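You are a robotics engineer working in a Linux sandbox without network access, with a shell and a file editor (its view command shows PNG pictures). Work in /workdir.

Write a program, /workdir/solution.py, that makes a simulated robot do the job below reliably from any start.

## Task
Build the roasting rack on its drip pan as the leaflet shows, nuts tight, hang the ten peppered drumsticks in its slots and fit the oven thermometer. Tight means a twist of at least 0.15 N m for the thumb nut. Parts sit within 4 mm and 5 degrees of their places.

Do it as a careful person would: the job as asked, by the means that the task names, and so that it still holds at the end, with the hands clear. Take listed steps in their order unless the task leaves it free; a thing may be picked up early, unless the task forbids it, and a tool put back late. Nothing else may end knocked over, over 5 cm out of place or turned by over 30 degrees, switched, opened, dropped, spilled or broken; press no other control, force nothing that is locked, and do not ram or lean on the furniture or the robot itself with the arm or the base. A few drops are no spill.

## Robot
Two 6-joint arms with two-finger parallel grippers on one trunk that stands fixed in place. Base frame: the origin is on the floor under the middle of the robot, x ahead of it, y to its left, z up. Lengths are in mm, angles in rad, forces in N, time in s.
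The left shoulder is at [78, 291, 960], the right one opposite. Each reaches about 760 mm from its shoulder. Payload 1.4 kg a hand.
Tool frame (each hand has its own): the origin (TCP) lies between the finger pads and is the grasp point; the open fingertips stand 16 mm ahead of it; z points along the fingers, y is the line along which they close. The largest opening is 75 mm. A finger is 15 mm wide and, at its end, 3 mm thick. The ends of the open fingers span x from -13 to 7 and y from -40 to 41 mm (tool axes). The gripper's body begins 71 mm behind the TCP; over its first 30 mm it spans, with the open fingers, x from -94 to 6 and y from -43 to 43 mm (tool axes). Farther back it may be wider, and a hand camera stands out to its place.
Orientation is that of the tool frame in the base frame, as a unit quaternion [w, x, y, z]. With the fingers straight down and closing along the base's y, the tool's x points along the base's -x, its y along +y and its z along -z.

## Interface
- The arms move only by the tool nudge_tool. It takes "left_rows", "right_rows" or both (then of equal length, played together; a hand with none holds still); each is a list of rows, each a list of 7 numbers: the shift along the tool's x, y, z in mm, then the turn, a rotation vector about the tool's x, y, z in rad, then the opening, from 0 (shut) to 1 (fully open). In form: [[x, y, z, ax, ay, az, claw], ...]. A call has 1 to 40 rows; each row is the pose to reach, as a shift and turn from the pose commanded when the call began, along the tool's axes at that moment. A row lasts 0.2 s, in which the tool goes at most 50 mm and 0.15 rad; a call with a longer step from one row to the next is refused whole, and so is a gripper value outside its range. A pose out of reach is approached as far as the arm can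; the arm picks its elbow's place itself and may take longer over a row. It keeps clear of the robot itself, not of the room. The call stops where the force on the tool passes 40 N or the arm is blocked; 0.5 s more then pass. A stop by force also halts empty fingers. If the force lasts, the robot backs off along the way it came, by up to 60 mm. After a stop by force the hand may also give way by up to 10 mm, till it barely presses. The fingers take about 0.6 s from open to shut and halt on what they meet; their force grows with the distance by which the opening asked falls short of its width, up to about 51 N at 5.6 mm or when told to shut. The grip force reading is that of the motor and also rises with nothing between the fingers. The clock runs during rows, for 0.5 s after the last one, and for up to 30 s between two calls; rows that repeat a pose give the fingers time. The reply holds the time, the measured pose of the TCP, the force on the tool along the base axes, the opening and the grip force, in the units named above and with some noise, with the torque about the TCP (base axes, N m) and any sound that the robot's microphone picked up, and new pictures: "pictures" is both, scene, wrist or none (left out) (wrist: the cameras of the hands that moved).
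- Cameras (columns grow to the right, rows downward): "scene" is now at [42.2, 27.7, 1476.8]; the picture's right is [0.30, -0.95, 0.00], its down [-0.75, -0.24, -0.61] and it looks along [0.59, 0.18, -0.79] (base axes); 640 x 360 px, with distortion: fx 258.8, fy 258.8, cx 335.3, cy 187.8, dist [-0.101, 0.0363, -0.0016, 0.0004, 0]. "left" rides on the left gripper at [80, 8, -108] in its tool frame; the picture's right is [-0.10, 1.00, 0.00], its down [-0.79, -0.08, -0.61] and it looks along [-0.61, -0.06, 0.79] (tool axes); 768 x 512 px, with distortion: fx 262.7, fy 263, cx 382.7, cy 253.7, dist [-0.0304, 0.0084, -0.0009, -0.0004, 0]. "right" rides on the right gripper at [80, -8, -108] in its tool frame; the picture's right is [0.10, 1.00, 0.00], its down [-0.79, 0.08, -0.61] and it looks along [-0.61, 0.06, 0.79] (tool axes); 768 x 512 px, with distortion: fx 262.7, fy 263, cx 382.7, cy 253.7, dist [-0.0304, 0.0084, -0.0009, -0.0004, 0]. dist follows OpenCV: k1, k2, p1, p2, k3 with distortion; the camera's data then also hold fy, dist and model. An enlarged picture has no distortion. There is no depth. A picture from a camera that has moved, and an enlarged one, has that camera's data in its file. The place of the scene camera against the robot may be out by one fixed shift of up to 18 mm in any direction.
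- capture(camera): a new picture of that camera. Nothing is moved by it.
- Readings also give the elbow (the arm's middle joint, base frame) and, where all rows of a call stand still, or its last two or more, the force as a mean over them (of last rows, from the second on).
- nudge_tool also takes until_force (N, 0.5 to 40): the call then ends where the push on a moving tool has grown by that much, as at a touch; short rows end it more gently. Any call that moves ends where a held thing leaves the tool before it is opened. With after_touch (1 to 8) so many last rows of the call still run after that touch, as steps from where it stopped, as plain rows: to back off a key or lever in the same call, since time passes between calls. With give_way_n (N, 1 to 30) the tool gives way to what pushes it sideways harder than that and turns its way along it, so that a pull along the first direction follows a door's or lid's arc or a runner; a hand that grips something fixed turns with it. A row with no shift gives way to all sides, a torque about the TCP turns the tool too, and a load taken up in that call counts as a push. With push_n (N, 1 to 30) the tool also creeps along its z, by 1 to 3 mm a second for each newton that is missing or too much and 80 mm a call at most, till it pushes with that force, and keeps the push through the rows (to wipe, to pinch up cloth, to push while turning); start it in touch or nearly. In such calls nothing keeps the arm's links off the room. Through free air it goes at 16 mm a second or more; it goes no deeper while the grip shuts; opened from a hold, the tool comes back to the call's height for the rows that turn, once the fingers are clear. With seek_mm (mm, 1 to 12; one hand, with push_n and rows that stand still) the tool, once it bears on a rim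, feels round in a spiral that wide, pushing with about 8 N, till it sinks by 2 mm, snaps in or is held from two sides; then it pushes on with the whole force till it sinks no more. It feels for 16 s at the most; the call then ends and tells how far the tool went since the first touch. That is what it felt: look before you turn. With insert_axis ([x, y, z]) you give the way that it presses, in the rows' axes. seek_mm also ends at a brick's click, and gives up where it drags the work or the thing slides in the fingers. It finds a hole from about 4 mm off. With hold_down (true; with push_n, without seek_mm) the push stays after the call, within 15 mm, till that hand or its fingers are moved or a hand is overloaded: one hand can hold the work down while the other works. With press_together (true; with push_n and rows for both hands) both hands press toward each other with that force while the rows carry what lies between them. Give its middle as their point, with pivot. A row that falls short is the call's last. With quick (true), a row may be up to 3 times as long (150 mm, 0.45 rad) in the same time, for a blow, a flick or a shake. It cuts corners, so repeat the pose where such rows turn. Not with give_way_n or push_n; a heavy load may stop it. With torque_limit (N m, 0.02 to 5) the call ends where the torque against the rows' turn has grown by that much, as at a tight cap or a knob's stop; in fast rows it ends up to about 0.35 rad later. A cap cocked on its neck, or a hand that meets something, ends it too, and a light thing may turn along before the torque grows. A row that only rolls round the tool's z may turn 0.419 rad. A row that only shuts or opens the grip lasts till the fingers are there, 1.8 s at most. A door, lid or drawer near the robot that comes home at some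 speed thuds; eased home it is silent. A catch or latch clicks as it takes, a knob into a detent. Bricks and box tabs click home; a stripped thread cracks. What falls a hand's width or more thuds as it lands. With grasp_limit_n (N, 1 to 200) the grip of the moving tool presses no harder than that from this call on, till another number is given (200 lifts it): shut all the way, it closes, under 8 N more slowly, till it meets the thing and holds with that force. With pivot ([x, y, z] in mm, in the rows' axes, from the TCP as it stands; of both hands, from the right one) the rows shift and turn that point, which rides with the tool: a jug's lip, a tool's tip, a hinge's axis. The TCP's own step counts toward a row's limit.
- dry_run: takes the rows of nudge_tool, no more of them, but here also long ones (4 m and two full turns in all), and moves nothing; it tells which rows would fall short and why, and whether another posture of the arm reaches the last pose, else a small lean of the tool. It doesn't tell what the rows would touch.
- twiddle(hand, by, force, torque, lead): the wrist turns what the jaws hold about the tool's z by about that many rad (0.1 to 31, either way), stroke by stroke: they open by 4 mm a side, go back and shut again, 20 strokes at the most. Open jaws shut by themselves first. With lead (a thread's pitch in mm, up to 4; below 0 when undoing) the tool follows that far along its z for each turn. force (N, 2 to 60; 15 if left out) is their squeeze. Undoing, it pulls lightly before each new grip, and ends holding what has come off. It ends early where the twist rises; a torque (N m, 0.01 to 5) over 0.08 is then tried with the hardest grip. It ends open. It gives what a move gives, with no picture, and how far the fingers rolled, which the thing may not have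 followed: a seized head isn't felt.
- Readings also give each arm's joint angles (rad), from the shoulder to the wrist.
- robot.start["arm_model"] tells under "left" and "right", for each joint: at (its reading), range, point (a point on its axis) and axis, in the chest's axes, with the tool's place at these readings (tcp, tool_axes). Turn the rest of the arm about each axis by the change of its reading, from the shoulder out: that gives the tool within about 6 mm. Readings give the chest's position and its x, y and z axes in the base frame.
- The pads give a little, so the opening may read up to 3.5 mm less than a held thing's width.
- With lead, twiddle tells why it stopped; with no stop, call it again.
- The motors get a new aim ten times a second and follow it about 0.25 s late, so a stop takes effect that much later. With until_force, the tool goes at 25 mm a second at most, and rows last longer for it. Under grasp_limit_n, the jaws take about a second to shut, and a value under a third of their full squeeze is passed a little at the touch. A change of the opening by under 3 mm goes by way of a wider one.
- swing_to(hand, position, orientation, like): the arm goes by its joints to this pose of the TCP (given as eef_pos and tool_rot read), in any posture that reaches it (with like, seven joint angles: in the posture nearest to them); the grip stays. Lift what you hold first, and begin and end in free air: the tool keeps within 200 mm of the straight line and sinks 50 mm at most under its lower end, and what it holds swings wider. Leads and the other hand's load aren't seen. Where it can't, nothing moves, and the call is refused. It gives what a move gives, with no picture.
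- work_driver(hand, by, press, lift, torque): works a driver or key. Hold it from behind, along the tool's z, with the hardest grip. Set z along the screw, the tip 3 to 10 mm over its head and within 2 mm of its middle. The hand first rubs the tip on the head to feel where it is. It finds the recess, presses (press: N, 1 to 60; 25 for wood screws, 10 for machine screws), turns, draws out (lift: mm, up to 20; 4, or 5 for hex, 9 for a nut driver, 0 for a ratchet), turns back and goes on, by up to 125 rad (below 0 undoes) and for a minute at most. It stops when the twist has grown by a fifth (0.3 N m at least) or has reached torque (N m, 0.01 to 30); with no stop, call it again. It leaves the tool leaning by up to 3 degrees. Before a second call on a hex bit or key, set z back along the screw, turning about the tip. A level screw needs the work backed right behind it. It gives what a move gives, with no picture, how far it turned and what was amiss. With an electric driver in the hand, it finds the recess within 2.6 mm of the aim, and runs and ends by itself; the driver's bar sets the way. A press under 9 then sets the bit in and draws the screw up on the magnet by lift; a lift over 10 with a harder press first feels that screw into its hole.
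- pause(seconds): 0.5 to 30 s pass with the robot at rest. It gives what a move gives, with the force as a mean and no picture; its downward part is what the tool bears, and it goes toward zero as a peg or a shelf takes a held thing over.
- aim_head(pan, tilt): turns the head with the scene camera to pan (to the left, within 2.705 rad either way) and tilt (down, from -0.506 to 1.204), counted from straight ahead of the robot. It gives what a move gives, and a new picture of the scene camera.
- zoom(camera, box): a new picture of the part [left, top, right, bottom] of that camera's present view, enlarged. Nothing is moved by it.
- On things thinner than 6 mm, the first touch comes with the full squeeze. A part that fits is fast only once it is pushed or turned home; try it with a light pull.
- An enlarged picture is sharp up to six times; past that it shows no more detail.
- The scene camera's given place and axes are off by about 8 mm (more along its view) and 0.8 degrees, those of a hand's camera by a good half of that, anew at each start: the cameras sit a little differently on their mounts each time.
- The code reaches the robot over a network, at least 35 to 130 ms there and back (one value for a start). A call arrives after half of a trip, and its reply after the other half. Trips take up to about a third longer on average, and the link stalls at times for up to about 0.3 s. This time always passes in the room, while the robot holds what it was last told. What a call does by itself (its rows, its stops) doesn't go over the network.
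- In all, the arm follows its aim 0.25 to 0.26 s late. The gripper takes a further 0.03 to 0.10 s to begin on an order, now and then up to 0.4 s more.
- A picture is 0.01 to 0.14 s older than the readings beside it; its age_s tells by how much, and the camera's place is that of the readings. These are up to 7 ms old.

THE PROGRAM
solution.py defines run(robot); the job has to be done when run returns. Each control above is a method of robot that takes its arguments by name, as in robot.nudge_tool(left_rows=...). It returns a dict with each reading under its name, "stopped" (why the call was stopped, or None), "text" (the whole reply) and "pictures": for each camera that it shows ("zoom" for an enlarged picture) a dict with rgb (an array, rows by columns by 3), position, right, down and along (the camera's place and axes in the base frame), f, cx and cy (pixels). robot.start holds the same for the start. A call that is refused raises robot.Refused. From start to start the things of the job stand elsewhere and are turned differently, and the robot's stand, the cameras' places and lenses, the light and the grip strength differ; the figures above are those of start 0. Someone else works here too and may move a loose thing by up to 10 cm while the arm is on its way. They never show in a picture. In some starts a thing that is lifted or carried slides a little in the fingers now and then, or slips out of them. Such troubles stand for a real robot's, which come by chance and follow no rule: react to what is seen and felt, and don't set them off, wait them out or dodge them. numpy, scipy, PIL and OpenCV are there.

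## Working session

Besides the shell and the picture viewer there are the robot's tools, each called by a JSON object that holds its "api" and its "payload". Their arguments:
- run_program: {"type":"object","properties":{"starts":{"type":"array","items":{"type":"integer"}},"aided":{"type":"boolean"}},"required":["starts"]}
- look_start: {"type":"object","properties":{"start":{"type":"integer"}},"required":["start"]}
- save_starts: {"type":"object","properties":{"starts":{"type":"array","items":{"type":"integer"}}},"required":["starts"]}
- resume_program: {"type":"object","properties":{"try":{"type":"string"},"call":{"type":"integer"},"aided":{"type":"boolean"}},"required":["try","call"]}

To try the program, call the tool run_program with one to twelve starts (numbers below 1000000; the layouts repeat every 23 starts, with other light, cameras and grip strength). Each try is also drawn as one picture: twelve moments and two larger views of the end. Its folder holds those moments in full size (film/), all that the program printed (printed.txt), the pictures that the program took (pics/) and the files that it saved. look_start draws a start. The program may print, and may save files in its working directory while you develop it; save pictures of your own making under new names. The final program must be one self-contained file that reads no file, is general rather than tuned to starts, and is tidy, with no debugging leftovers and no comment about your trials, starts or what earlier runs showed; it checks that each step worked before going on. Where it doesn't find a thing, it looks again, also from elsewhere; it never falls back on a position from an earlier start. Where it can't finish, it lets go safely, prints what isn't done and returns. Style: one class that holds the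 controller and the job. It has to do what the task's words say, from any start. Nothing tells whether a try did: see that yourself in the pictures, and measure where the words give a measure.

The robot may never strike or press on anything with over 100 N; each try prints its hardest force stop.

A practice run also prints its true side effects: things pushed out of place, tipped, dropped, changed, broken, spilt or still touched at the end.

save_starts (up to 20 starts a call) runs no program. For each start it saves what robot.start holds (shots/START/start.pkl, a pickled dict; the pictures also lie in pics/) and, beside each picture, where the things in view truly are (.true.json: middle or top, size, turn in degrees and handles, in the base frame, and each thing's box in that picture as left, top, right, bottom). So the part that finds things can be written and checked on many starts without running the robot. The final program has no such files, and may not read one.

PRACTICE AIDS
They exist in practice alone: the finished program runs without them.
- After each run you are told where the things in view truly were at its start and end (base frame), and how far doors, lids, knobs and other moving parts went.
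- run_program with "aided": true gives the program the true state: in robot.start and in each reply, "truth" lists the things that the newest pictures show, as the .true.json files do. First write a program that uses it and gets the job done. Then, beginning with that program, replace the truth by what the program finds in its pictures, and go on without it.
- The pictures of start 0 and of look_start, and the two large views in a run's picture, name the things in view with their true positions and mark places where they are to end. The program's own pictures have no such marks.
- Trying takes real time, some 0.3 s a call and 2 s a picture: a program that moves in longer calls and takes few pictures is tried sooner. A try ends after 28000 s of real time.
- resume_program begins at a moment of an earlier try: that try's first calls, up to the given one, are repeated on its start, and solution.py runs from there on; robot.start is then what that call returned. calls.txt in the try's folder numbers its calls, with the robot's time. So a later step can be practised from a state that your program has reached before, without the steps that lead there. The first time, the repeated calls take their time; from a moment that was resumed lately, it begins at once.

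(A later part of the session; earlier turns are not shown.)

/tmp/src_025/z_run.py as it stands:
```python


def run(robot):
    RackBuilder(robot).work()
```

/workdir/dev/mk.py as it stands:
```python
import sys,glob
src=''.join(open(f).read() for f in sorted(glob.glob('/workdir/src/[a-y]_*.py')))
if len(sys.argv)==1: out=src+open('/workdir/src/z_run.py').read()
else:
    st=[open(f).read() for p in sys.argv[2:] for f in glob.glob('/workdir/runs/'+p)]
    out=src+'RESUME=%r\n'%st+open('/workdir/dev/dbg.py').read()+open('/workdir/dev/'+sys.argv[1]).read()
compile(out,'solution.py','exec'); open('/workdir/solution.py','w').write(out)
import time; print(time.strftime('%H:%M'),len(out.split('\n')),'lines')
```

```bash
cd /workdir/src; cat e_look.py
```

```text
    # Looking

    def landmarks(self, eye):
        """The edges of the kit that show from this place."""
        mat = rectangle_edges((0, 0, MAT_TOP), MAT_HALF, 14, 18)
        mat = edges_at(self.mat, mat[np.abs(mat[:, 1]) > 100])
        mat[faces(eye, mat), 2] = TABLE_TOP + 2
        rim = rectangle_edges((0, 0, PAN_RIM), PAN_HALF, 10, 12)
        sockets = [rectangle_edges((*corner, SOCKET_TOP), (10.5, 10.5), 5) for corner in CORNERS]
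        fixed = np.vstack([mat[~over_pan(mat)], rim[~faces(eye, rim)]] + sockets)
        edges = [fixed[in_sight(eye, fixed[:, :3], self.boxes(skip=UNSEEN))]]
        for part in self.parts:
            if part.pose is not None and part.kind.landmark:
                outline = part_edges(part.kind, part.pose, eye, 4)[::part.kind.landmark]
                edges.append(outline[in_sight(eye, outline[:, :3], self.boxes(skip=UNSEEN + (part,)))])
        return np.vstack(edges)

    def covered(self, camera, view):
        """The view, with what the robot and its load hide of it masked out."""
        for hand, arm in self.arms.items():
            frames = self.shoulder(hand) @ np.array(link_frames(self.joints(hand)))
            groups = ARM_BALLS + ((1, balls_along((0, 0, 0), (0, 0, 264), 45, 7)), (6, gripper_balls(hand, arm.width)))
            if camera == hand:
                groups = ((6, gripper_balls(hand, arm.width)[:-7]),)
                if arm.part is not None:
                    groups += ((6, part_balls(arm.part.kind, inverse(frames[6]) @ self.held(hand))),)
            for link, balls in groups if camera in (hand, "scene") else ():
                cover(view.mask, view, placed(frames[link], balls[:, :3]), balls[:, 3] + 4)
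        return view

    def picture(self, hand):
        picture = self.call("capture", camera=hand)["pictures"][hand]
        self.arms[hand].read = camera_pose(picture) @ inverse(self.arms[hand].mount)
        return self.covered(hand, make_view(picture, self.camera(hand), self.gains[hand]))

    def balance(self, camera, views):
        """Takes the colour cast out of a camera's pictures, by the colour of the mat."""
        border = rectangle_edges((0, 0, MAT_TOP), np.subtract(MAT_HALF, 10), 6, 10)[:, :3]
        border = border[np.abs(border[:, 1]) > 110]
        colours = np.vstack([sample(view.soft, project(view, border))[in_view(view, project(view, border))] for view in views]) + 1
        self.gains[camera] = self.gains[camera] * np.clip(MAT_COLOUR / np.median(colours / colours[:, 1:2], 0), 0.8, 1.25)

    def zoomed(self, camera, view, middle, half):
        size = np.array(view.image.shape[1::-1], float)
        middle = np.clip(middle, half, size - half)
        window = [int(v) for v in np.r_[middle - half, middle + half]]
        picture = self.call("zoom", camera=camera, box=window)["pictures"]["zoom"]
        return self.covered(camera, make_view(picture, view.pose, self.gains[camera]))

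    def enlarged(self, camera, view, points, most=5.0):
        """An enlarged picture of these points, from a camera that has not moved since the view."""
        size = np.array(view.image.shape[1::-1], float)
        pixels = project(view, np.asarray(points, float))
        half = size / 2 * np.clip((np.ptp(pixels, axis=0) / size).max(), 1 / most, 0.9)
        return self.zoomed(camera, view, (pixels.min(0) + pixels.max(0)) / 2, half)

    def panorama(self, points):
        """A sharp picture of these points from the head, joined from enlarged ones."""
        view, times = self.survey(points), 3.6
        size = np.array(view.image.shape[1::-1], float)
        pixels = project(view, np.asarray(points, float))
        low, high = np.maximum(pixels.min(0), 0), np.minimum(pixels.max(0), size)
        counts = np.ceil((high - low) * times / size * 1.05)
        focal, centre = view.focal * times, (view.centre - low) * times
        image = cv2.warpAffine(view.image, np.c_[times * np.eye(2), -low * times], tuple(int(v) for v in (high - low) * times))
        for tile in np.array(grid(*map(np.arange, counts))).T:
            part = self.zoomed("scene", view, low + (high - low) * (tile + 0.5) / counts, size / 2 / times)
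            ratio = focal / part.focal
            cv2.warpAffine(part.image, np.c_[ratio * np.eye(2), centre - ratio * part.centre], image.shape[1::-1], image,
                           cv2.INTER_LINEAR, cv2.BORDER_TRANSPARENT)
        picture = {"rgb": image, "f": focal, "cx": centre[0] + 0.5, "cy": centre[1] + 0.5}
        return self.covered("scene", make_view(picture, view.pose, self.gains["scene"]))

    def learn_errors(self, hand, slopes, fit):
        """Takes over a fit of some quantities that depend on the arm's errors by these slopes."""
        arm = self.arms[hand]
        expected = slopes @ arm.covariance @ slopes.T
        gain = arm.covariance @ slopes.T @ np.linalg.inv(expected)
        arm.errors = arm.errors + gain @ fit.values
        arm.covariance = arm.covariance - gain @ (expected - fit.covariance) @ gain.T

    def rough_matches(self, view, edges, spread):
        """A few changes of a camera's pose that put the edges about where the red of the mat ends."""
        best, edges = np.zeros((1, 6)), edges[::len(edges) // 200 + 1]
        for share, blur in ((1.2, 9), (0.45, 5), (0.2, 3), (0.1, 2)):
            changes = best[self.random.integers(len(best), size=4000)]
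            changes = changes + share * self.random.multivariate_normal(np.zeros(6), spread, 4000)
            poses = frame(view.pose[:3, 3] + changes[:, :3], turn(changes[:, 3:]) @ view.pose[:3, :3])
            scores = edge_scores(view, edge_field(redness(view), blur), edges_at(view.pose @ inverse(poses), edges))
            best = changes[np.argsort(-scores)[:40]]
        return best[:12:3]

    def look(self, hand):
        """A picture from a hand, matched to the kit; the match corrects the model of the arm."""
        arm = self.arms[hand]
        view = self.picture(hand)
        joints = self.motor_joints(hand)
        if arm.seen_at is not None:
            kept = np.ones(len(arm.errors))
            kept[PASSING] = np.exp(-0.05 - 2 * np.abs(joints - arm.seen_at).max())
            arm.errors = arm.errors * kept
            arm.covariance = arm.covariance * np.outer(kept, kept) + np.diag((1 - kept ** 2) * ERROR_PRIOR[1] ** 2)
        arm.seen_at = joints
        pose = view.pose = self.camera(hand)
        slopes = np.array([difference(self.camera(hand, arm.errors + 1e-4 * probe), pose) / 1e-4
                           for probe in np.eye(len(arm.errors))]).T
        spread = slopes @ arm.covariance @ slopes.T
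        doubt = np.sqrt(np.trace(spread[3:, 3:]) + np.trace(spread[:3, :3]) / 250 ** 2)
        edges = thinned(view, self.landmarks(pose[:3, 3]))

        def attempt(covariance, start, reaches):
            return fit_edges([view], lambda change, _: edges_at(pose @ inverse(nudged(pose, change)), edges),
                             slopes @ covariance @ slopes.T, reaches, start)

        fit = attempt(arm.covariance, None, (5, 3, 2))
        if doubt > 1.0 * DEG:
            fits = [attempt(arm.covariance, start, (7, 5, 3, 2, 2)) for start in self.rough_matches(view, edges, spread)]
            fit = max([fit] + fits, key=lambda each: each.hits)
        elif fit.share < 0.72:
            wider = arm.covariance.copy()
            wider[PASSING, PASSING] += np.diag(3 * ERROR_PRIOR[1, PASSING]) ** 2
            second = attempt(wider, None, (12, 8, 5, 3, 2))
            if second.hits > max(45, 1.15 * fit.hits) and second.share > 0.55:
                fit, arm.covariance = second, wider
        view.matched = fit.hits >= 35 and fit.share > 0.5
        doubtful = not view.matched or fit.share < 0.58 or np.linalg.norm(fit.values[:3]) > 8
        if doubtful and "unexplored" not in self.obstacles and self.survey(RACK).pushed:
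            return self.look(hand)
        if view.matched:
            self.learn_errors(hand, slopes, fit)
            view.pose = self.camera(hand)
        return view

    def find_site(self):
        """Finds the mat with the pan on it, and the leaflet, with the head camera."""
        self.site, self.mat = frame((440, 30, 0)), np.eye(4)
        for pan, tilt in ((0, 1.0), (0.25, 0.95), (-0.25, 0.95)):
            picture = self.call("aim_head", pan=pan, tilt=tilt)["pictures"]["scene"]
            view = self.covered("scene", make_view(picture, inverse(self.site) @ camera_pose(picture), self.gains["scene"]))
            mat = level_search(view, redness(view), self.landmarks(view.pose[:3, 3])[::2],
                               ((12, 3 * DEG, (14, 22, 5), 4), (4, DEG, (3, 3, 3), 2.5)))
            edges, level = self.landmarks(placed(inverse(mat), [view.pose[:3, 3]])[0]), mat @ frame((0, 0, MAT_TOP))
            fit = fit_edges([view], lambda change, _: edges_at(nudged(level, change) @ frame((0, 0, -MAT_TOP)), edges),
                            [20, 20, 12, 0.7 * DEG, 0.7 * DEG, 3 * DEG], (8, 5, 3, 2, 2))
            if fit.share > 0.5:
                mat = nudged(mat, fit.values * [1, 1, 0, 0, 0, 1])
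                self.site, self.head_error = self.site @ mat, frame((0, 0, MAT_TOP)) @ inverse(nudged(level, fit.values)) @ mat
                view.pose = self.head_error @ inverse(mat) @ view.pose
                self.leaflet = find_leaflet(view)
                self.balance("scene", [view])
                return
        raise Trouble("the mat with the pan is not in sight")

    def place_room(self):
        """Records the obstacles other than the parts."""
        chest = frame(np.mean([self.shoulder(hand)[:3, 3] for hand in HANDS], 0), self.site[:3, :3].T)
        self.obstacles.update(robot=robot_boxes(chest), pan=pan_boxes(),
                              sockets=[block((*corner - 10.5, TABLE_TOP), (*corner + 10.5, SOCKET_TOP)) for corner in CORNERS],
                              holders=[block((-12, -12, 0), (12, 12, 18), self.mat @ holder) for holder in HOLDERS],
                              leaflet=[block((-8, -216, -160), (305, 216, 8), self.mat @ self.leaflet)],
                              ground=[block((-240, -620, 600), (600, 620, TABLE_TOP - BRUSH), self.mat),
                                      block((*np.negative(MAT_HALF), 700), (*MAT_HALF, MAT_TOP - BRUSH), self.mat)])

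    def face(self, points):
        """Turns the head to some points, and gives its view."""
        way = placed(self.site, [np.mean(points, 0)])[0] - HEAD
        picture = self.call("aim_head", pan=float(np.arctan2(way[1], way[0])),
                            tilt=float(min(1.2, np.arctan2(-way[2], np.hypot(*way[:2])))))["pictures"]["scene"]
        return self.covered("scene", make_view(picture, self.head_error @ inverse(self.site) @ camera_pose(picture), self.gains["scene"]))

    def survey(self, points):
        """The head's view of some points, matched to the kit; the match also tells whether the pan has been pushed."""
        view = self.face(points)
        pose, views = view.pose, [view, self.enlarged("scene", view, points)]
        landmarks = self.landmarks(pose[:3, 3])
        shown = {id(each): thinned(each, landmarks) for each in views}

        def motion(change):
            return frame((*change[6:8], 0), spin(2, change[8]))

        def shape(change, each):
            edges = shown[id(each)]
            return edges_at(pose @ inverse(nudged(pose, change)), np.where(over_pan(edges)[:, None], edges_at(motion(change), edges), edges))

        head = [3, 3, 3, 0.3 * DEG, 0.3 * DEG, 0.3 * DEG]
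        fit = fit_edges(views, shape, head + [2, 2, 0.7 * DEG], (5, 3, 2, 2))
        edges = shown[id(view)][over_pan(shown[id(view)])]
        if len(edges) > 20:
            rough = level_search(view, view.soft, edges, ((8, 3 * DEG, (13, 13, 4), 1.8), (2.5, DEG, (3, 3, 3), 1)))
            second = fit_edges(views, shape, head + [50, 50, 10 * DEG], (5, 3, 2, 2), np.r_[np.zeros(6), difference(rough, np.eye(4))[[0, 1, 5]]])
            fit = second if second.hits > 1.03 * fit.hits + 6 else fit
        way = np.linalg.norm(fit.values[6:] * [1, 1, 150])
        view.pushed = fit.hits >= 40 and way > 1.8
        if fit.hits >= 40:
            view.pose = inverse(motion(fit.values)) @ nudged(pose, fit.values)
            self.head_error = view.pose @ inverse(pose) @ self.head_error
        if view.pushed:
            self.follow_pan(motion(fit.values))
            if way > 8:
                raise Trouble("the pan has been pushed")
        return view

    def follow_pan(self, motion):
        """Moves the site frame along with the pan; all that is not over the pan stays behind."""
        back = inverse(motion)
        self.site, self.mat, self.head_error = self.site @ motion, back @ self.mat, self.head_error @ motion
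        for part in self.parts:
            if part.pose is not None and not over_pan(middle_of(part.kind, part.pose)):
                part.pose = back @ part.pose
        for arm in self.arms.values():
            arm.covariance[SHOULDER_SHIFT, SHOULDER_SHIFT] += np.diag([1.5, 1.5, 0]) ** 2
            if arm.part is not None and not over_pan(arm.source[:3, 3]):
                arm.source, arm.lifted = back @ arm.source, back @ arm.lifted
        self.place_room()

    def calibrate(self, hand):
        """Shows the kit to a hand's camera from several postures, then finds the fingers in its pictures."""
        arm, inward = self.arms[hand], MIRROR[hand]
        way = -self.shoulder(hand)[:2, 3]
        self.set_jaws(hand, FULL_OPENING)
        for attempt in range(3):
            arm.errors, arm.covariance, views = ERROR_PRIOR[0].copy(), np.diag(ERROR_PRIOR[1] ** 2), []
            for aside, out, height, lean, roll, tilt in np.roll(VIEWPOINTS, attempt, 0):
                heading = np.arctan2(way[1], way[0]) - inward * aside * DEG
                origin = self.shoulder(hand)[:3, 3] * [1, 1, 0] + (out * np.cos(heading), out * np.sin(heading), height)
                pose = frame(origin, pointing(heading, lean * DEG) @ spin(0, inward * tilt * DEG) @ spin(2, -inward * roll * DEG))
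                if self.strain(hand, pose[None, None], self.boxes(), FULL_OPENING, least=5)[0] < np.inf:
                    self.travel(hand, pose)
                    views.append(self.look(hand))
            if sum(view.matched for view in views) >= max(4, len(views) - 1) and self.find_fingers(hand, views):
                self.balance(hand, views)
                return
        raise Trouble("the %s hand's camera could not be matched to the kit" % hand)

    def find_fingers(self, hand, views):
        arm = self.arms[hand]
        mount, edges = nudged(arm.mount, arm.errors[MOUNT]), finger_edges(arm.width)
        views = [Record(**{**vars(view), "pose": mount, "mask": None}) for view in views]
        shifts = np.array(grid(*[np.arange(-9, 9.1, 1.2)] * 3)).T
        start = shifts[np.argmax(sum(edge_scores(view, edge_field(view.soft, 1.5), edges_at(frame(-shifts), edges)) for view in views))]
        fit = fit_edges(views, lambda change, _: edges_at(mount @ inverse(nudged(mount, change)), edges),
                        arm.covariance[MOUNT, MOUNT], (3, 2, 2), np.r_[start, 0, 0, 0])
        if fit.share > 0.5:
            self.learn_errors(hand, np.eye(len(arm.errors))[MOUNT], fit)
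        return fit.share > 0.5
```

```bash
cd /workdir/dev; for i in $(seq 1 100); do pgrep -f "mock.py 10" >/dev/null || break; sleep 3; done; tail -15 /tmp/mock10.txt | cut -c1-200; python mk.py; cd ..; python -c "
import ast,sys
t=ast.parse(open('solution.py').read()); print([n.name for n in t.body if isinstance(n,ast.ClassDef)], max(len(l) for l in open('solution.py')))"; grep -n -i "truth\|open(\|debug\|trial\|start0\|\.say" solution.py
```

```text
   [1244s] pick left drumstick [ -3 232 768] t93 y-90 at 8.0 h-90 l26 r0 -> [  0.  44. 907.] t0 h-82 l29 r0
   [1277s] pick left drumstick [ 73 232 768] t93 y-90 at 8.0 h-90 l26 r0 -> [-54.  44. 907.] t0 h-90 l29 r0
   [1311s] pick left drumstick [134 232 768] t93 y-90 at -84.0 h107 l-27 r0 -> [-108.   44.  907.] t0 h-45 l20 r0
   [1329s] pick left drumstick [ 20 250 768] t93 y-90 at 8.0 h-90 l17 r0 -> [-108.   44.  907.] t0 h-45 l20 r0
   [1365s] pick right drumstick [-141 -232  768] t93 y90 at 8.0 h90 l26 r0 -> [108. -44. 907.] t0 h37 l40 r0
   [1401s] pick right drumstick [ -65 -232  768] t93 y90 at 8.0 h90 l26 r0 -> [ 54. -44. 907.] t0 h52 l29 r0
   [1434s] pick right drumstick [  -3 -232  768] t93 y90 at 8.0 h90 l26 r0 -> [  0. -44. 907.] t0 h90 l29 r0
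   [1468s] pick right drumstick [  73 -232  768] t93 y90 at 8.0 h90 l26 r0 -> [-54. -44. 907.] t0 h90 l29 r0
   [1501s] pick right drumstick [ 134 -232  768] t93 y90 at -84.0 h54 l27 r-1 -> [-108.  -44.  907.] t0 h45 l20 r0
   [1519s] pick right drumstick [  20 -250  768] t93 y90 at 8.0 h90 l17 r0 -> [-108.  -44.  907.] t0 h45 l20 r0
   [1550s] pick right thermometer [ 291 -450  747] t180 y-26 at 8.0 h-10 l70 r0 -> [ -84. -303.  772.] t90 h-60 l-19 r0
   [1576s] pick right thermometer [-120 -240  772] t90 y119 at 74.0 h-60 l0 r0 -> [ -85. -330.  750.] t72 h59 l-18 r0
   [1599s] pick right thermometer [-120 -390  773] t72 y-120 at 74.0 h-120 l-31 r0 -> [  0.   0. 866.] t0 h29 l40 r0
The rack is built, with its nuts tight, the drumsticks hung and the thermometer fitted.
   sim 1644s calls 660 pics 270 cpu 111s {'leg': 5, 'plate': 1, 'nut': 4, 'drumstick': 12, 'thermometer': 3}
14:17 2401 lines
['Trouble', 'RackBuilder'] 175
```

{"api": "run_program", "payload": {"starts": [299,302,306,307,309,310,311,313,314,316,318,321]}}

```text
start 299: the program ran to its end; ended at 2589 s after 1304 calls; force stops 0; side effects: none; picture: runs/026_start299/film.png
truly, at the start (base frame, mm): rack leg middle [405.0, -205.0, 833.0], turned -90.0 degrees; rack leg middle [405.0, -270.0, 833.0], turned -90.0 degrees; rack leg middle [470.0, -205.0, 833.0], turned -90.0 degrees; rack leg middle [470.0, -270.0, 833.0], turned -90.0 degrees; slotted plate middle [440.0, 495.0, 777.0], turned -90.0 degrees; chicken drumstick middle [298.0, 331.0, 766.0], turned 94.0 degrees; chicken drumstick middle [373.0, 331.0, 766.0], turned 87.0 degrees; chicken drumstick middle [438.0, 331.0, 766.0], turned 92.0 degrees; chicken drumstick middle [512.0, 331.0, 766.0], turned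 86.0 degrees; chicken drumstick middle [575.0, 331.0, 766.0], turned 93.0 degrees; chicken drumstick middle [300.0, -71.0, 766.0], turned -92.0 degrees; chicken drumstick middle [374.0, -71.0, 766.0], turned -86.0 degrees; chicken drumstick middle [437.0, -71.0, 766.0], turned -93.0 degrees; chicken drumstick middle [512.0, -71.0, 766.0], turned -87.0 degrees; chicken drumstick middle [575.0, -71.0, 766.0], turned -94.0 degrees; oven thermometer middle [635.0, -286.0, 784.0], turned -63.0 degrees
truly, at the end (base frame, mm): rack leg middle [298.0, 86.0, 837.0], turned -4.0 degrees; rack leg middle [583.0, 86.0, 837.0], turned 88.0 degrees; rack leg middle [298.0, 176.0, 837.0], turned -4.0 degrees; slotted plate middle [439.0, 130.0, 919.0], turned -90.0 degrees; chicken drumstick middle [495.0, 176.0, 858.0], turned -81.0 degrees; chicken drumstick middle [386.0, 172.0, 858.0], turned -92.0 degrees; chicken drumstick middle [549.0, 175.0, 858.0], turned -37.0 degrees; chicken drumstick middle [441.0, 176.0, 858.0], turned -94.0 degrees; chicken drumstick middle [333.0, 173.0, 858.0], turned -44.0 degrees; chicken drumstick middle [549.0, 85.0, 858.0], turned 41.0 degrees; chicken drumstick middle [437.0, 87.0, 858.0], turned 87.0 degrees; chicken drumstick middle [494.0, 87.0, 858.0], turned 76.0 degrees; chicken drumstick middle [384.0, 87.0, 858.0], turned 93.0 degrees; chicken drumstick middle [330.0, 88.0, 858.0], turned 48.0 degrees; oven thermometer middle [440.0, 129.0, 908.0], turned 28.0 degrees; thumb nut middle [298.0, 86.0, 914.0], turned 34.0 degrees
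The rack is built, with its nuts tight, the drumsticks hung and the thermometer fitted.

start 302: the program ran to its end; ended at 3114 s after 1514 calls; force stops 0; side effects: none; picture: runs/026_start302/film.png
truly, at the start (base frame, mm): rack leg middle [405.0, -305.0, 833.0], turned -90.0 degrees; rack leg middle [405.0, -370.0, 833.0], turned -90.0 degrees; rack leg middle [470.0, -305.0, 833.0], turned -90.0 degrees; rack leg middle [470.0, -370.0, 833.0], turned -90.0 degrees; slotted plate middle [440.0, 395.0, 777.0], turned -90.0 degrees; chicken drumstick middle [298.0, 231.0, 766.0], turned 94.0 degrees; chicken drumstick middle [373.0, 231.0, 766.0], turned 87.0 degrees; chicken drumstick middle [438.0, 231.0, 766.0], turned 92.0 degrees; chicken drumstick middle [512.0, 231.0, 766.0], turned 86.0 degrees; chicken drumstick middle [575.0, 231.0, 766.0], turned 93.0 degrees; chicken drumstick middle [300.0, -171.0, 766.0], turned -92.0 degrees; chicken drumstick middle [374.0, -171.0, 766.0], turned -86.0 degrees; chicken drumstick middle [438.0, -171.0, 766.0], turned -93.0 degrees; chicken drumstick middle [512.0, -171.0, 766.0], turned -87.0 degrees; chicken drumstick middle [575.0, -171.0, 766.0], turned -94.0 degrees; oven thermometer middle [619.0, -311.0, 758.0], turned 84.0 degrees
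truly, at the end (base frame, mm): rack leg middle [301.0, -14.0, 837.0], turned -2.0 degrees; rack leg middle [300.0, 76.0, 837.0], turned -2.0 degrees; slotted plate middle [444.0, 31.0, 919.0], turned -90.0 degrees; chicken drumstick middle [553.0, 77.0, 858.0], turned -37.0 degrees; chicken drumstick middle [444.0, 76.0, 858.0], turned -89.0 degrees; chicken drumstick middle [499.0, 76.0, 858.0], turned -88.0 degrees; chicken drumstick middle [390.0, 74.0, 858.0], turned -89.0 degrees; chicken drumstick middle [334.0, 75.0, 858.0], turned -45.0 degrees; chicken drumstick middle [551.0, -14.0, 858.0], turned 41.0 degrees; chicken drumstick middle [498.0, -11.0, 858.0], turned 77.0 degrees; chicken drumstick middle [442.0, -10.0, 858.0], turned 98.0 degrees; chicken drumstick middle [389.0, -12.0, 858.0], turned 91.0 degrees; chicken drumstick middle [338.0, -15.0, 858.0], turned 45.0 degrees; oven thermometer middle [444.0, 32.0, 908.0], turned -77.0 degrees; thumb nut middle [300.0, 76.0, 914.0], turned -6.0 degrees; thumb nut middle [586.0, -12.0, 914.0], turned -41.0 degrees
The rack is built, with its nuts tight, the drumsticks hung and the thermometer fitted.

start 306: the program ran to its end; ended at 2715 s after 1484 calls; force stops 1, the hardest at 40 N; side effects: none; picture: runs/026_start306/film.png
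truly, at the start (base frame, mm): rack leg middle [355.0, -205.0, 833.0], turned -90.0 degrees; rack leg middle [355.0, -270.0, 833.0], turned -90.0 degrees; rack leg middle [420.0, -205.0, 833.0], turned -90.0 degrees; rack leg middle [420.0, -270.0, 833.0], turned -90.0 degrees; slotted plate middle [390.0, 495.0, 777.0], turned -90.0 degrees; chicken drumstick middle [248.0, 331.0, 766.0], turned 94.0 degrees; chicken drumstick middle [323.0, 331.0, 766.0], turned 87.0 degrees; chicken drumstick middle [388.0, 331.0, 766.0], turned 92.0 degrees; chicken drumstick middle [462.0, 331.0, 766.0], turned 86.0 degrees; chicken drumstick middle [525.0, 331.0, 766.0], turned 93.0 degrees; chicken drumstick middle [250.0, -71.0, 766.0], turned -92.0 degrees; chicken drumstick middle [324.0, -71.0, 766.0], turned -86.0 degrees; chicken drumstick middle [387.0, -71.0, 766.0], turned -93.0 degrees; chicken drumstick middle [462.0, -71.0, 766.0], turned -87.0 degrees; chicken drumstick middle [525.0, -71.0, 766.0], turned -94.0 degrees; oven thermometer middle [269.0, -222.0, 772.0], turned 85.0 degrees
truly, at the end (base frame, mm): rack leg middle [247.0, 175.0, 837.0], turned -2.0 degrees; rack leg middle [248.0, 85.0, 837.0], turned -3.0 degrees; rack leg middle [533.0, 85.0, 837.0], turned 86.0 degrees; slotted plate middle [390.0, 130.0, 919.0], turned -90.0 degrees; chicken drumstick middle [391.0, 176.0, 858.0], turned -89.0 degrees; chicken drumstick middle [283.0, 174.0, 858.0], turned -46.0 degrees; chicken drumstick middle [498.0, 174.0, 858.0], turned -37.0 degrees; chicken drumstick middle [337.0, 174.0, 858.0], turned -90.0 degrees; chicken drumstick middle [445.0, 174.0, 858.0], turned -90.0 degrees; chicken drumstick middle [496.0, 86.0, 858.0], turned 40.0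 degrees; chicken drumstick middle [388.0, 87.0, 858.0], turned 88.0 degrees; chicken drumstick middle [444.0, 87.0, 858.0], turned 93.0 degrees; chicken drumstick middle [334.0, 87.0, 858.0], turned 92.0 degrees; chicken drumstick middle [284.0, 86.0, 858.0], turned 49.0 degrees; oven thermometer middle [390.0, 131.0, 908.0], turned 123.0 degrees; thumb nut middle [248.0, 85.0, 914.0], turned -129.0 degrees
The rack is built, with its nuts tight, the drumsticks hung and the thermometer fitted.

start 307: the program ran to its end; ended at 2998 s after 1512 calls; force stops 0; side effects: none; picture: runs/026_start307/film.png
truly, at the start (base frame, mm): rack leg middle [455.0, -305.0, 833.0], turned -90.0 degrees; rack leg middle [455.0, -370.0, 833.0], turned -90.0 degrees; rack leg middle [520.0, -305.0, 833.0], turned -90.0 degrees; rack leg middle [520.0, -370.0, 833.0], turned -90.0 degrees; slotted plate middle [490.0, 395.0, 777.0], turned -90.0 degrees; chicken drumstick middle [349.0, 231.0, 766.0], turned 94.0 degrees; chicken drumstick middle [424.0, 231.0, 766.0], turned 87.0 degrees; chicken drumstick middle [488.0, 231.0, 766.0], turned 92.0 degrees; chicken drumstick middle [562.0, 231.0, 766.0], turned 86.0 degrees; chicken drumstick middle [625.0, 231.0, 766.0], turned 93.0 degrees; chicken drumstick middle [350.0, -171.0, 766.0], turned -92.0 degrees; chicken drumstick middle [424.0, -171.0, 766.0], turned -86.0 degrees; chicken drumstick middle [487.0, -171.0, 766.0], turned -93.0 degrees; chicken drumstick middle [562.0, -171.0, 766.0], turned -87.0 degrees; chicken drumstick middle [625.0, -171.0, 766.0], turned -94.0 degrees; oven thermometer middle [669.0, -457.0, 780.0], turned -22.0 degrees
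truly, at the end (base frame, mm): rack leg middle [638.0, 87.0, 837.0], turned 0.0 degrees; rack leg middle [641.0, -2.0, 837.0], turned -88.0 degrees; rack leg middle [353.0, 76.0, 837.0], turned -1.0 degrees; rack leg middle [356.0, -14.0, 837.0], turned -92.0 degrees; slotted plate middle [497.0, 37.0, 919.0], turned -87.0 degrees; chicken drumstick middle [603.0, 85.0, 858.0], turned -32.0 degrees; chicken drumstick middle [495.0, 82.0, 858.0], turned -85.0 degrees; chicken drumstick middle [548.0, 84.0, 858.0], turned -64.0 degrees; chicken drumstick middle [443.0, 79.0, 858.0], turned -88.0 degrees; chicken drumstick middle [390.0, 73.0, 858.0], turned -42.0 degrees; chicken drumstick middle [605.0, -4.0, 858.0], turned 40.0 degrees; chicken drumstick middle [499.0, -6.0, 858.0], turned 80.0 degrees; chicken drumstick middle [551.0, -5.0, 858.0], turned 59.0 degrees; chicken drumstick middle [443.0, -10.0, 858.0], turned 91.0 degrees; chicken drumstick middle [392.0, -10.0, 858.0], turned 51.0 degrees; oven thermometer middle [498.0, 38.0, 908.0], turned 45.0 degrees
The rack is built, with its nuts tight, the drumsticks hung and the thermometer fitted.

start 309: the program ran to its end; ended at 2528 s after 1331 calls; force stops 0; side effects: none; picture: runs/026_start309/film.png
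truly, at the start (base frame, mm): rack leg middle [455.0, -355.0, 833.0], turned -90.0 degrees; rack leg middle [455.0, -420.0, 833.0], turned -90.0 degrees; rack leg middle [520.0, -355.0, 833.0], turned -90.0 degrees; rack leg middle [520.0, -420.0, 833.0], turned -90.0 degrees; slotted plate middle [490.0, 345.0, 777.0], turned -90.0 degrees; chicken drumstick middle [349.0, 181.0, 766.0], turned 94.0 degrees; chicken drumstick middle [424.0, 181.0, 766.0], turned 87.0 degrees; chicken drumstick middle [488.0, 181.0, 766.0], turned 92.0 degrees; chicken drumstick middle [562.0, 181.0, 766.0], turned 86.0 degrees; chicken drumstick middle [625.0, 181.0, 766.0], turned 93.0 degrees; chicken drumstick middle [350.0, -221.0, 766.0], turned -92.0 degrees; chicken drumstick middle [424.0, -221.0, 766.0], turned -86.0 degrees; chicken drumstick middle [487.0, -221.0, 766.0], turned -93.0 degrees; chicken drumstick middle [562.0, -221.0, 766.0], turned -87.0 degrees; chicken drumstick middle [625.0, -221.0, 766.0], turned -94.0 degrees; oven thermometer middle [781.0, -470.0, 780.0], turned 154.0 degrees
truly, at the end (base frame, mm): rack leg middle [634.0, 24.0, 837.0], turned -92.0 degrees; rack leg middle [347.0, -65.0, 837.0], turned -94.0 degrees; rack leg middle [632.0, -65.0, 837.0], turned -90.0 degrees; rack leg middle [346.0, 25.0, 837.0], turned -1.0 degrees; slotted plate middle [490.0, -21.0, 919.0], turned -90.0 degrees; chicken drumstick middle [596.0, 25.0, 858.0], turned -40.0 degrees; chicken drumstick middle [489.0, 24.0, 858.0], turned -76.0 degrees; chicken drumstick middle [543.0, 26.0, 858.0], turned -70.0 degrees; chicken drumstick middle [437.0, 24.0, 858.0], turned -90.0 degrees; chicken drumstick middle [382.0, 25.0, 858.0], turned -44.0 degrees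; chicken drumstick middle [599.0, -66.0, 858.0], turned 39.0 degrees; chicken drumstick middle [492.0, -63.0, 858.0], turned 92.0 degrees; chicken drumstick middle [544.0, -64.0, 858.0], turned 59.0 degrees; chicken drumstick middle [437.0, -66.0, 858.0], turned 89.0 degrees; chicken drumstick middle [381.0, -65.0, 858.0], turned 44.0 degrees; oven thermometer middle [490.0, -20.0, 908.0], turned -137.0 degrees
The rack is built, with its nuts tight, the drumsticks hung and the thermometer fitted.

start 310: the program ran to its end; ended at 3105 s after 1411 calls; force stops 0; side effects: none; picture: runs/026_start310/film.png
truly, at the start (base frame, mm): rack leg middle [455.0, -355.0, 833.0], turned -90.0 degrees; rack leg middle [455.0, -420.0, 833.0], turned -90.0 degrees; rack leg middle [520.0, -355.0, 833.0], turned -90.0 degrees; rack leg middle [520.0, -420.0, 833.0], turned -90.0 degrees; slotted plate middle [490.0, 345.0, 777.0], turned -90.0 degrees; chicken drumstick middle [349.0, 181.0, 766.0], turned 94.0 degrees; chicken drumstick middle [424.0, 181.0, 766.0], turned 87.0 degrees; chicken drumstick middle [488.0, 181.0, 766.0], turned 92.0 degrees; chicken drumstick middle [562.0, 181.0, 766.0], turned 86.0 degrees; chicken drumstick middle [625.0, 181.0, 766.0], turned 93.0 degrees; chicken drumstick middle [350.0, -221.0, 766.0], turned -92.0 degrees; chicken drumstick middle [424.0, -221.0, 766.0], turned -86.0 degrees; chicken drumstick middle [487.0, -221.0, 766.0], turned -93.0 degrees; chicken drumstick middle [562.0, -221.0, 766.0], turned -87.0 degrees; chicken drumstick middle [625.0, -221.0, 766.0], turned -94.0 degrees; oven thermometer middle [324.0, -424.0, 762.0], turned -68.0 degrees
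truly, at the end (base frame, mm): rack leg middle [634.0, 24.0, 837.0], turned -91.0 degrees; rack leg middle [347.0, -65.0, 837.0], turned -94.0 degrees; rack leg middle [347.0, 25.0, 837.0], turned -2.0 degrees; slotted plate middle [490.0, -20.0, 919.0], turned -90.0 degrees; chicken drumstick middle [596.0, 25.0, 858.0], turned -38.0 degrees; chicken drumstick middle [490.0, 25.0, 858.0], turned -82.0 degrees; chicken drumstick middle [545.0, 25.0, 858.0], turned -68.0 degrees; chicken drumstick middle [438.0, 24.0, 858.0], turned -92.0 degrees; chicken drumstick middle [383.0, 25.0, 858.0], turned -46.0 degrees; chicken drumstick middle [597.0, -66.0, 858.0], turned 38.0 degrees; chicken drumstick middle [491.0, -61.0, 858.0], turned 90.0 degrees; chicken drumstick middle [545.0, -63.0, 858.0], turned 62.0 degrees; chicken drumstick middle [438.0, -65.0, 858.0], turned 91.0 degrees; chicken drumstick middle [384.0, -62.0, 858.0], turned 46.0 degrees; oven thermometer middle [491.0, -20.0, 908.0], turned 131.0 degrees; thumb nut middle [347.0, -65.0, 914.0], turned 74.0 degrees
The rack is built, with its nuts tight, the drumsticks hung and the thermometer fitted.

start 311: the program ran to its end; ended at 2308 s after 1157 calls; force stops 0; side effects: none; picture: runs/026_start311/film.png
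truly, at the start (base frame, mm): rack leg middle [455.0, -405.0, 833.0], turned -90.0 degrees; rack leg middle [455.0, -470.0, 833.0], turned -90.0 degrees; rack leg middle [520.0, -405.0, 833.0], turned -90.0 degrees; rack leg middle [520.0, -470.0, 833.0], turned -90.0 degrees; slotted plate middle [490.0, 295.0, 777.0], turned -90.0 degrees; chicken drumstick middle [349.0, 131.0, 766.0], turned 94.0 degrees; chicken drumstick middle [424.0, 131.0, 766.0], turned 87.0 degrees; chicken drumstick middle [488.0, 131.0, 766.0], turned 92.0 degrees; chicken drumstick middle [562.0, 131.0, 766.0], turned 86.0 degrees; chicken drumstick middle [625.0, 131.0, 766.0], turned 93.0 degrees; chicken drumstick middle [350.0, -271.0, 766.0], turned -92.0 degrees; chicken drumstick middle [424.0, -271.0, 766.0], turned -86.0 degrees; chicken drumstick middle [487.0, -271.0, 766.0], turned -93.0 degrees; chicken drumstick middle [562.0, -271.0, 766.0], turned -87.0 degrees; chicken drumstick middle [625.0, -271.0, 766.0], turned -94.0 degrees; oven thermometer middle [326.0, -383.0, 772.0], turned 160.0 degrees
truly, at the end (base frame, mm): rack leg middle [633.0, -25.0, 837.0], turned -93.0 degrees; rack leg middle [347.0, -24.0, 837.0], turned -94.0 degrees; rack leg middle [633.0, -115.0, 837.0], turned -94.0 degrees; rack leg middle [347.0, -114.0, 837.0], turned -94.0 degrees; slotted plate middle [489.0, -70.0, 919.0], turned -90.0 degrees; chicken drumstick middle [595.0, -23.0, 858.0], turned -35.0 degrees; chicken drumstick middle [490.0, -24.0, 858.0], turned -82.0 degrees; chicken drumstick middle [543.0, -25.0, 858.0], turned -59.0 degrees; chicken drumstick middle [437.0, -23.0, 858.0], turned -91.0 degrees; chicken drumstick middle [383.0, -26.0, 858.0], turned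 -44.0 degrees; chicken drumstick middle [598.0, -114.0, 858.0], turned 38.0 degrees; chicken drumstick middle [490.0, -114.0, 858.0], turned 83.0 degrees; chicken drumstick middle [544.0, -115.0, 858.0], turned 61.0 degrees; chicken drumstick middle [436.0, -113.0, 858.0], turned 91.0 degrees; chicken drumstick middle [383.0, -114.0, 858.0], turned 45.0 degrees; oven thermometer middle [490.0, -71.0, 908.0], turned 131.0 degrees
The rack is built, with its nuts tight, the drumsticks hung and the thermometer fitted.

start 313: the program ran to its end; ended at 2319 s after 1295 calls; force stops 0; side effects: none; picture: runs/026_start313/film.png
truly, at the start (base frame, mm): rack leg middle [405.0, -355.0, 833.0], turned -90.0 degrees; rack leg middle [405.0, -420.0, 833.0], turned -90.0 degrees; rack leg middle [470.0, -355.0, 833.0], turned -90.0 degrees; rack leg middle [470.0, -420.0, 833.0], turned -90.0 degrees; slotted plate middle [440.0, 345.0, 777.0], turned -90.0 degrees; chicken drumstick middle [299.0, 181.0, 766.0], turned 94.0 degrees; chicken drumstick middle [374.0, 181.0, 766.0], turned 87.0 degrees; chicken drumstick middle [438.0, 181.0, 766.0], turned 92.0 degrees; chicken drumstick middle [512.0, 181.0, 766.0], turned 86.0 degrees; chicken drumstick middle [575.0, 181.0, 766.0], turned 93.0 degrees; chicken drumstick middle [300.0, -221.0, 766.0], turned -92.0 degrees; chicken drumstick middle [374.0, -221.0, 766.0], turned -86.0 degrees; chicken drumstick middle [437.0, -221.0, 766.0], turned -93.0 degrees; chicken drumstick middle [512.0, -221.0, 766.0], turned -87.0 degrees; chicken drumstick middle [575.0, -221.0, 766.0], turned -94.0 degrees; oven thermometer middle [269.0, -382.0, 758.0], turned 86.0 degrees
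truly, at the end (base frame, mm): rack leg middle [583.0, -64.0, 837.0], turned -91.0 degrees; rack leg middle [297.0, -64.0, 837.0], turned -4.0 degrees; rack leg middle [584.0, 25.0, 837.0], turned 87.0 degrees; rack leg middle [298.0, 26.0, 837.0], turned -3.0 degrees; slotted plate middle [440.0, -20.0, 919.0], turned -90.0 degrees; chicken drumstick middle [547.0, 25.0, 858.0], turned -37.0 degrees; chicken drumstick middle [442.0, 26.0, 858.0], turned -91.0 degrees; chicken drumstick middle [495.0, 26.0, 858.0], turned -81.0 degrees; chicken drumstick middle [387.0, 23.0, 858.0], turned -89.0 degrees; chicken drumstick middle [333.0, 25.0, 858.0], turned -46.0 degrees; chicken drumstick middle [547.0, -64.0, 858.0], turned 38.0 degrees; chicken drumstick middle [439.0, -61.0, 858.0], turned 89.0 degrees; chicken drumstick middle [494.0, -67.0, 858.0], turned 83.0 degrees; chicken drumstick middle [386.0, -65.0, 858.0], turned 91.0 degrees; chicken drumstick middle [333.0, -66.0, 858.0], turned 47.0 degrees; oven thermometer middle [441.0, -20.0, 908.0], turned 131.0 degrees
The rack is built, with its nuts tight, the drumsticks hung and the thermometer fitted.

start 314: the program ran to its end; ended at 2441 s after 1193 calls; force stops 0; side effects: none; picture: runs/026_start314/film.png
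truly, at the start (base frame, mm): rack leg middle [455.0, -405.0, 833.0], turned -90.0 degrees; rack leg middle [455.0, -470.0, 833.0], turned -90.0 degrees; rack leg middle [520.0, -405.0, 833.0], turned -90.0 degrees; rack leg middle [520.0, -470.0, 833.0], turned -90.0 degrees; slotted plate middle [490.0, 295.0, 777.0], turned -90.0 degrees; chicken drumstick middle [349.0, 131.0, 766.0], turned 94.0 degrees; chicken drumstick middle [424.0, 131.0, 766.0], turned 87.0 degrees; chicken drumstick middle [488.0, 131.0, 766.0], turned 92.0 degrees; chicken drumstick middle [562.0, 131.0, 766.0], turned 86.0 degrees; chicken drumstick middle [625.0, 131.0, 766.0], turned 93.0 degrees; chicken drumstick middle [350.0, -271.0, 766.0], turned -92.0 degrees; chicken drumstick middle [425.0, -271.0, 766.0], turned -86.0 degrees; chicken drumstick middle [488.0, -271.0, 766.0], turned -93.0 degrees; chicken drumstick middle [562.0, -271.0, 766.0], turned -87.0 degrees; chicken drumstick middle [625.0, -271.0, 766.0], turned -94.0 degrees; oven thermometer middle [571.0, -380.0, 772.0], turned -114.0 degrees
truly, at the end (base frame, mm): rack leg middle [631.0, -114.0, 837.0], turned -91.0 degrees; rack leg middle [631.0, -25.0, 837.0], turned -92.0 degrees; rack leg middle [345.0, -27.0, 837.0], turned -93.0 degrees; rack leg middle [345.0, -117.0, 837.0], turned -93.0 degrees; slotted plate middle [489.0, -71.0, 919.0], turned -89.0 degrees; chicken drumstick middle [596.0, -25.0, 858.0], turned -31.0 degrees; chicken drumstick middle [490.0, -28.0, 858.0], turned -66.0 degrees; chicken drumstick middle [542.0, -25.0, 858.0], turned -66.0 degrees; chicken drumstick middle [436.0, -25.0, 858.0], turned -89.0 degrees; chicken drumstick middle [382.0, -28.0, 858.0], turned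 -43.0 degrees; chicken drumstick middle [596.0, -116.0, 858.0], turned 41.0 degrees; chicken drumstick middle [487.0, -115.0, 858.0], turned 91.0 degrees; chicken drumstick middle [541.0, -114.0, 858.0], turned 64.0 degrees; chicken drumstick middle [433.0, -117.0, 858.0], turned 91.0 degrees; chicken drumstick middle [379.0, -117.0, 858.0], turned 50.0 degrees; oven thermometer middle [490.0, -71.0, 908.0], turned 131.0 degrees
The rack is built, with its nuts tight, the drumsticks hung and the thermometer fitted.

start 316: the program ran to its end; ended at 2607 s after 1318 calls; force stops 0; side effects: none; picture: runs/026_start316/film.png
truly, at the start (base frame, mm): rack leg middle [455.0, -305.0, 833.0], turned -90.0 degrees; rack leg middle [455.0, -370.0, 833.0], turned -90.0 degrees; rack leg middle [520.0, -305.0, 833.0], turned -90.0 degrees; rack leg middle [520.0, -370.0, 833.0], turned -90.0 degrees; slotted plate middle [490.0, 395.0, 777.0], turned -90.0 degrees; chicken drumstick middle [349.0, 231.0, 766.0], turned 94.0 degrees; chicken drumstick middle [424.0, 231.0, 766.0], turned 87.0 degrees; chicken drumstick middle [488.0, 231.0, 766.0], turned 92.0 degrees; chicken drumstick middle [562.0, 231.0, 766.0], turned 86.0 degrees; chicken drumstick middle [625.0, 231.0, 766.0], turned 93.0 degrees; chicken drumstick middle [350.0, -171.0, 766.0], turned -92.0 degrees; chicken drumstick middle [424.0, -171.0, 766.0], turned -86.0 degrees; chicken drumstick middle [487.0, -171.0, 766.0], turned -93.0 degrees; chicken drumstick middle [562.0, -171.0, 766.0], turned -87.0 degrees; chicken drumstick middle [625.0, -171.0, 766.0], turned -94.0 degrees; oven thermometer middle [683.0, -329.0, 784.0], turned 145.0 degrees
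truly, at the end (base frame, mm): rack leg middle [634.0, 74.0, 837.0], turned 88.0 degrees; rack leg middle [633.0, -15.0, 837.0], turned -91.0 degrees; rack leg middle [347.0, 76.0, 837.0], turned -3.0 degrees; rack leg middle [347.0, -14.0, 837.0], turned -4.0 degrees; slotted plate middle [491.0, 30.0, 919.0], turned -90.0 degrees; chicken drumstick middle [598.0, 75.0, 858.0], turned -37.0 degrees; chicken drumstick middle [491.0, 75.0, 858.0], turned -91.0 degrees; chicken drumstick middle [546.0, 74.0, 858.0], turned -55.0 degrees; chicken drumstick middle [436.0, 76.0, 858.0], turned -94.0 degrees; chicken drumstick middle [382.0, 75.0, 858.0], turned -44.0 degrees; chicken drumstick middle [596.0, -15.0, 858.0], turned 37.0 degrees; chicken drumstick middle [491.0, -14.0, 858.0], turned 83.0 degrees; chicken drumstick middle [546.0, -13.0, 858.0], turned 76.0 degrees; chicken drumstick middle [439.0, -14.0, 858.0], turned 92.0 degrees; chicken drumstick middle [382.0, -13.0, 858.0], turned 44.0 degrees; oven thermometer middle [492.0, 30.0, 908.0], turned -138.0 degrees
The rack is built, with its nuts tight, the drumsticks hung and the thermometer fitted.

start 318: the program ran to its end; ended at 2447 s after 1274 calls; force stops 0; side effects: none; picture: runs/026_start318/film.png
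truly, at the start (base frame, mm): rack leg middle [455.0, -355.0, 833.0], turned -90.0 degrees; rack leg middle [455.0, -420.0, 833.0], turned -90.0 degrees; rack leg middle [520.0, -355.0, 833.0], turned -90.0 degrees; rack leg middle [520.0, -420.0, 833.0], turned -90.0 degrees; slotted plate middle [490.0, 345.0, 777.0], turned -90.0 degrees; chicken drumstick middle [349.0, 181.0, 766.0], turned 94.0 degrees; chicken drumstick middle [424.0, 181.0, 766.0], turned 87.0 degrees; chicken drumstick middle [488.0, 181.0, 766.0], turned 92.0 degrees; chicken drumstick middle [562.0, 181.0, 766.0], turned 86.0 degrees; chicken drumstick middle [625.0, 181.0, 766.0], turned 93.0 degrees; chicken drumstick middle [350.0, -221.0, 766.0], turned -92.0 degrees; chicken drumstick middle [424.0, -221.0, 766.0], turned -86.0 degrees; chicken drumstick middle [487.0, -221.0, 766.0], turned -93.0 degrees; chicken drumstick middle [562.0, -221.0, 766.0], turned -87.0 degrees; chicken drumstick middle [625.0, -221.0, 766.0], turned -94.0 degrees; oven thermometer middle [670.0, -356.0, 758.0], turned 7.0 degrees
truly, at the end (base frame, mm): rack leg middle [634.0, 24.0, 837.0], turned -3.0 degrees; rack leg middle [633.0, -65.0, 837.0], turned -92.0 degrees; rack leg middle [347.0, 26.0, 837.0], turned -3.0 degrees; rack leg middle [347.0, -65.0, 837.0], turned -93.0 degrees; slotted plate middle [491.0, -20.0, 919.0], turned -90.0 degrees; chicken drumstick middle [598.0, 24.0, 858.0], turned -35.0 degrees; chicken drumstick middle [490.0, 24.0, 858.0], turned -76.0 degrees; chicken drumstick middle [543.0, 25.0, 858.0], turned -69.0 degrees; chicken drumstick middle [435.0, 24.0, 858.0], turned -92.0 degrees; chicken drumstick middle [382.0, 25.0, 858.0], turned -44.0 degrees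; chicken drumstick middle [599.0, -66.0, 858.0], turned 37.0 degrees; chicken drumstick middle [492.0, -66.0, 858.0], turned 79.0 degrees; chicken drumstick middle [547.0, -67.0, 858.0], turned 75.0 degrees; chicken drumstick middle [437.0, -66.0, 858.0], turned 87.0 degrees; chicken drumstick middle [382.0, -65.0, 858.0], turned 43.0 degrees; oven thermometer middle [491.0, -19.0, 908.0], turned -83.0 degrees
The rack is built, with its nuts tight, the drumsticks hung and the thermometer fitted.

start 321: the program ran to its end; ended at 2801 s after 1361 calls; force stops 0; side effects: none; picture: runs/026_start321/film.png
truly, at the start (base frame, mm): rack leg middle [355.0, -255.0, 833.0], turned -90.0 degrees; rack leg middle [355.0, -320.0, 833.0], turned -90.0 degrees; rack leg middle [420.0, -255.0, 833.0], turned -90.0 degrees; rack leg middle [420.0, -320.0, 833.0], turned -90.0 degrees; slotted plate middle [390.0, 445.0, 777.0], turned -90.0 degrees; chicken drumstick middle [249.0, 281.0, 766.0], turned 94.0 degrees; chicken drumstick middle [324.0, 281.0, 766.0], turned 87.0 degrees; chicken drumstick middle [388.0, 281.0, 766.0], turned 92.0 degrees; chicken drumstick middle [462.0, 281.0, 766.0], turned 86.0 degrees; chicken drumstick middle [525.0, 281.0, 766.0], turned 93.0 degrees; chicken drumstick middle [250.0, -121.0, 766.0], turned -92.0 degrees; chicken drumstick middle [324.0, -121.0, 766.0], turned -86.0 degrees; chicken drumstick middle [387.0, -121.0, 766.0], turned -93.0 degrees; chicken drumstick middle [462.0, -121.0, 766.0], turned -87.0 degrees; chicken drumstick middle [525.0, -121.0, 766.0], turned -94.0 degrees; oven thermometer middle [557.0, -348.0, 758.0], turned -33.0 degrees
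truly, at the end (base frame, mm): rack leg middle [247.0, 34.0, 837.0], turned -4.0 degrees; rack leg middle [247.0, 124.0, 837.0], turned -4.0 degrees; slotted plate middle [389.0, 80.0, 919.0], turned -90.0 degrees; chicken drumstick middle [281.0, 124.0, 858.0], turned -45.0 degrees; chicken drumstick middle [389.0, 122.0, 858.0], turned -90.0 degrees; chicken drumstick middle [442.0, 122.0, 858.0], turned -87.0 degrees; chicken drumstick middle [334.0, 121.0, 858.0], turned -90.0 degrees; chicken drumstick middle [497.0, 124.0, 858.0], turned -36.0 degrees; chicken drumstick middle [283.0, 36.0, 858.0], turned 45.0 degrees; chicken drumstick middle [497.0, 35.0, 858.0], turned 38.0 degrees; chicken drumstick middle [445.0, 35.0, 858.0], turned 92.0 degrees; chicken drumstick middle [391.0, 36.0, 858.0], turned 89.0 degrees; chicken drumstick middle [337.0, 37.0, 858.0], turned 87.0 degrees; oven thermometer middle [389.0, 79.0, 908.0], turned 161.0 degrees; thumb nut middle [247.0, 34.0, 914.0], turned -150.0 degrees; thumb nut middle [247.0, 124.0, 914.0], turned -156.0 degrees
The rack is built, with its nuts tight, the drumsticks hung and the thermometer fitted.
```

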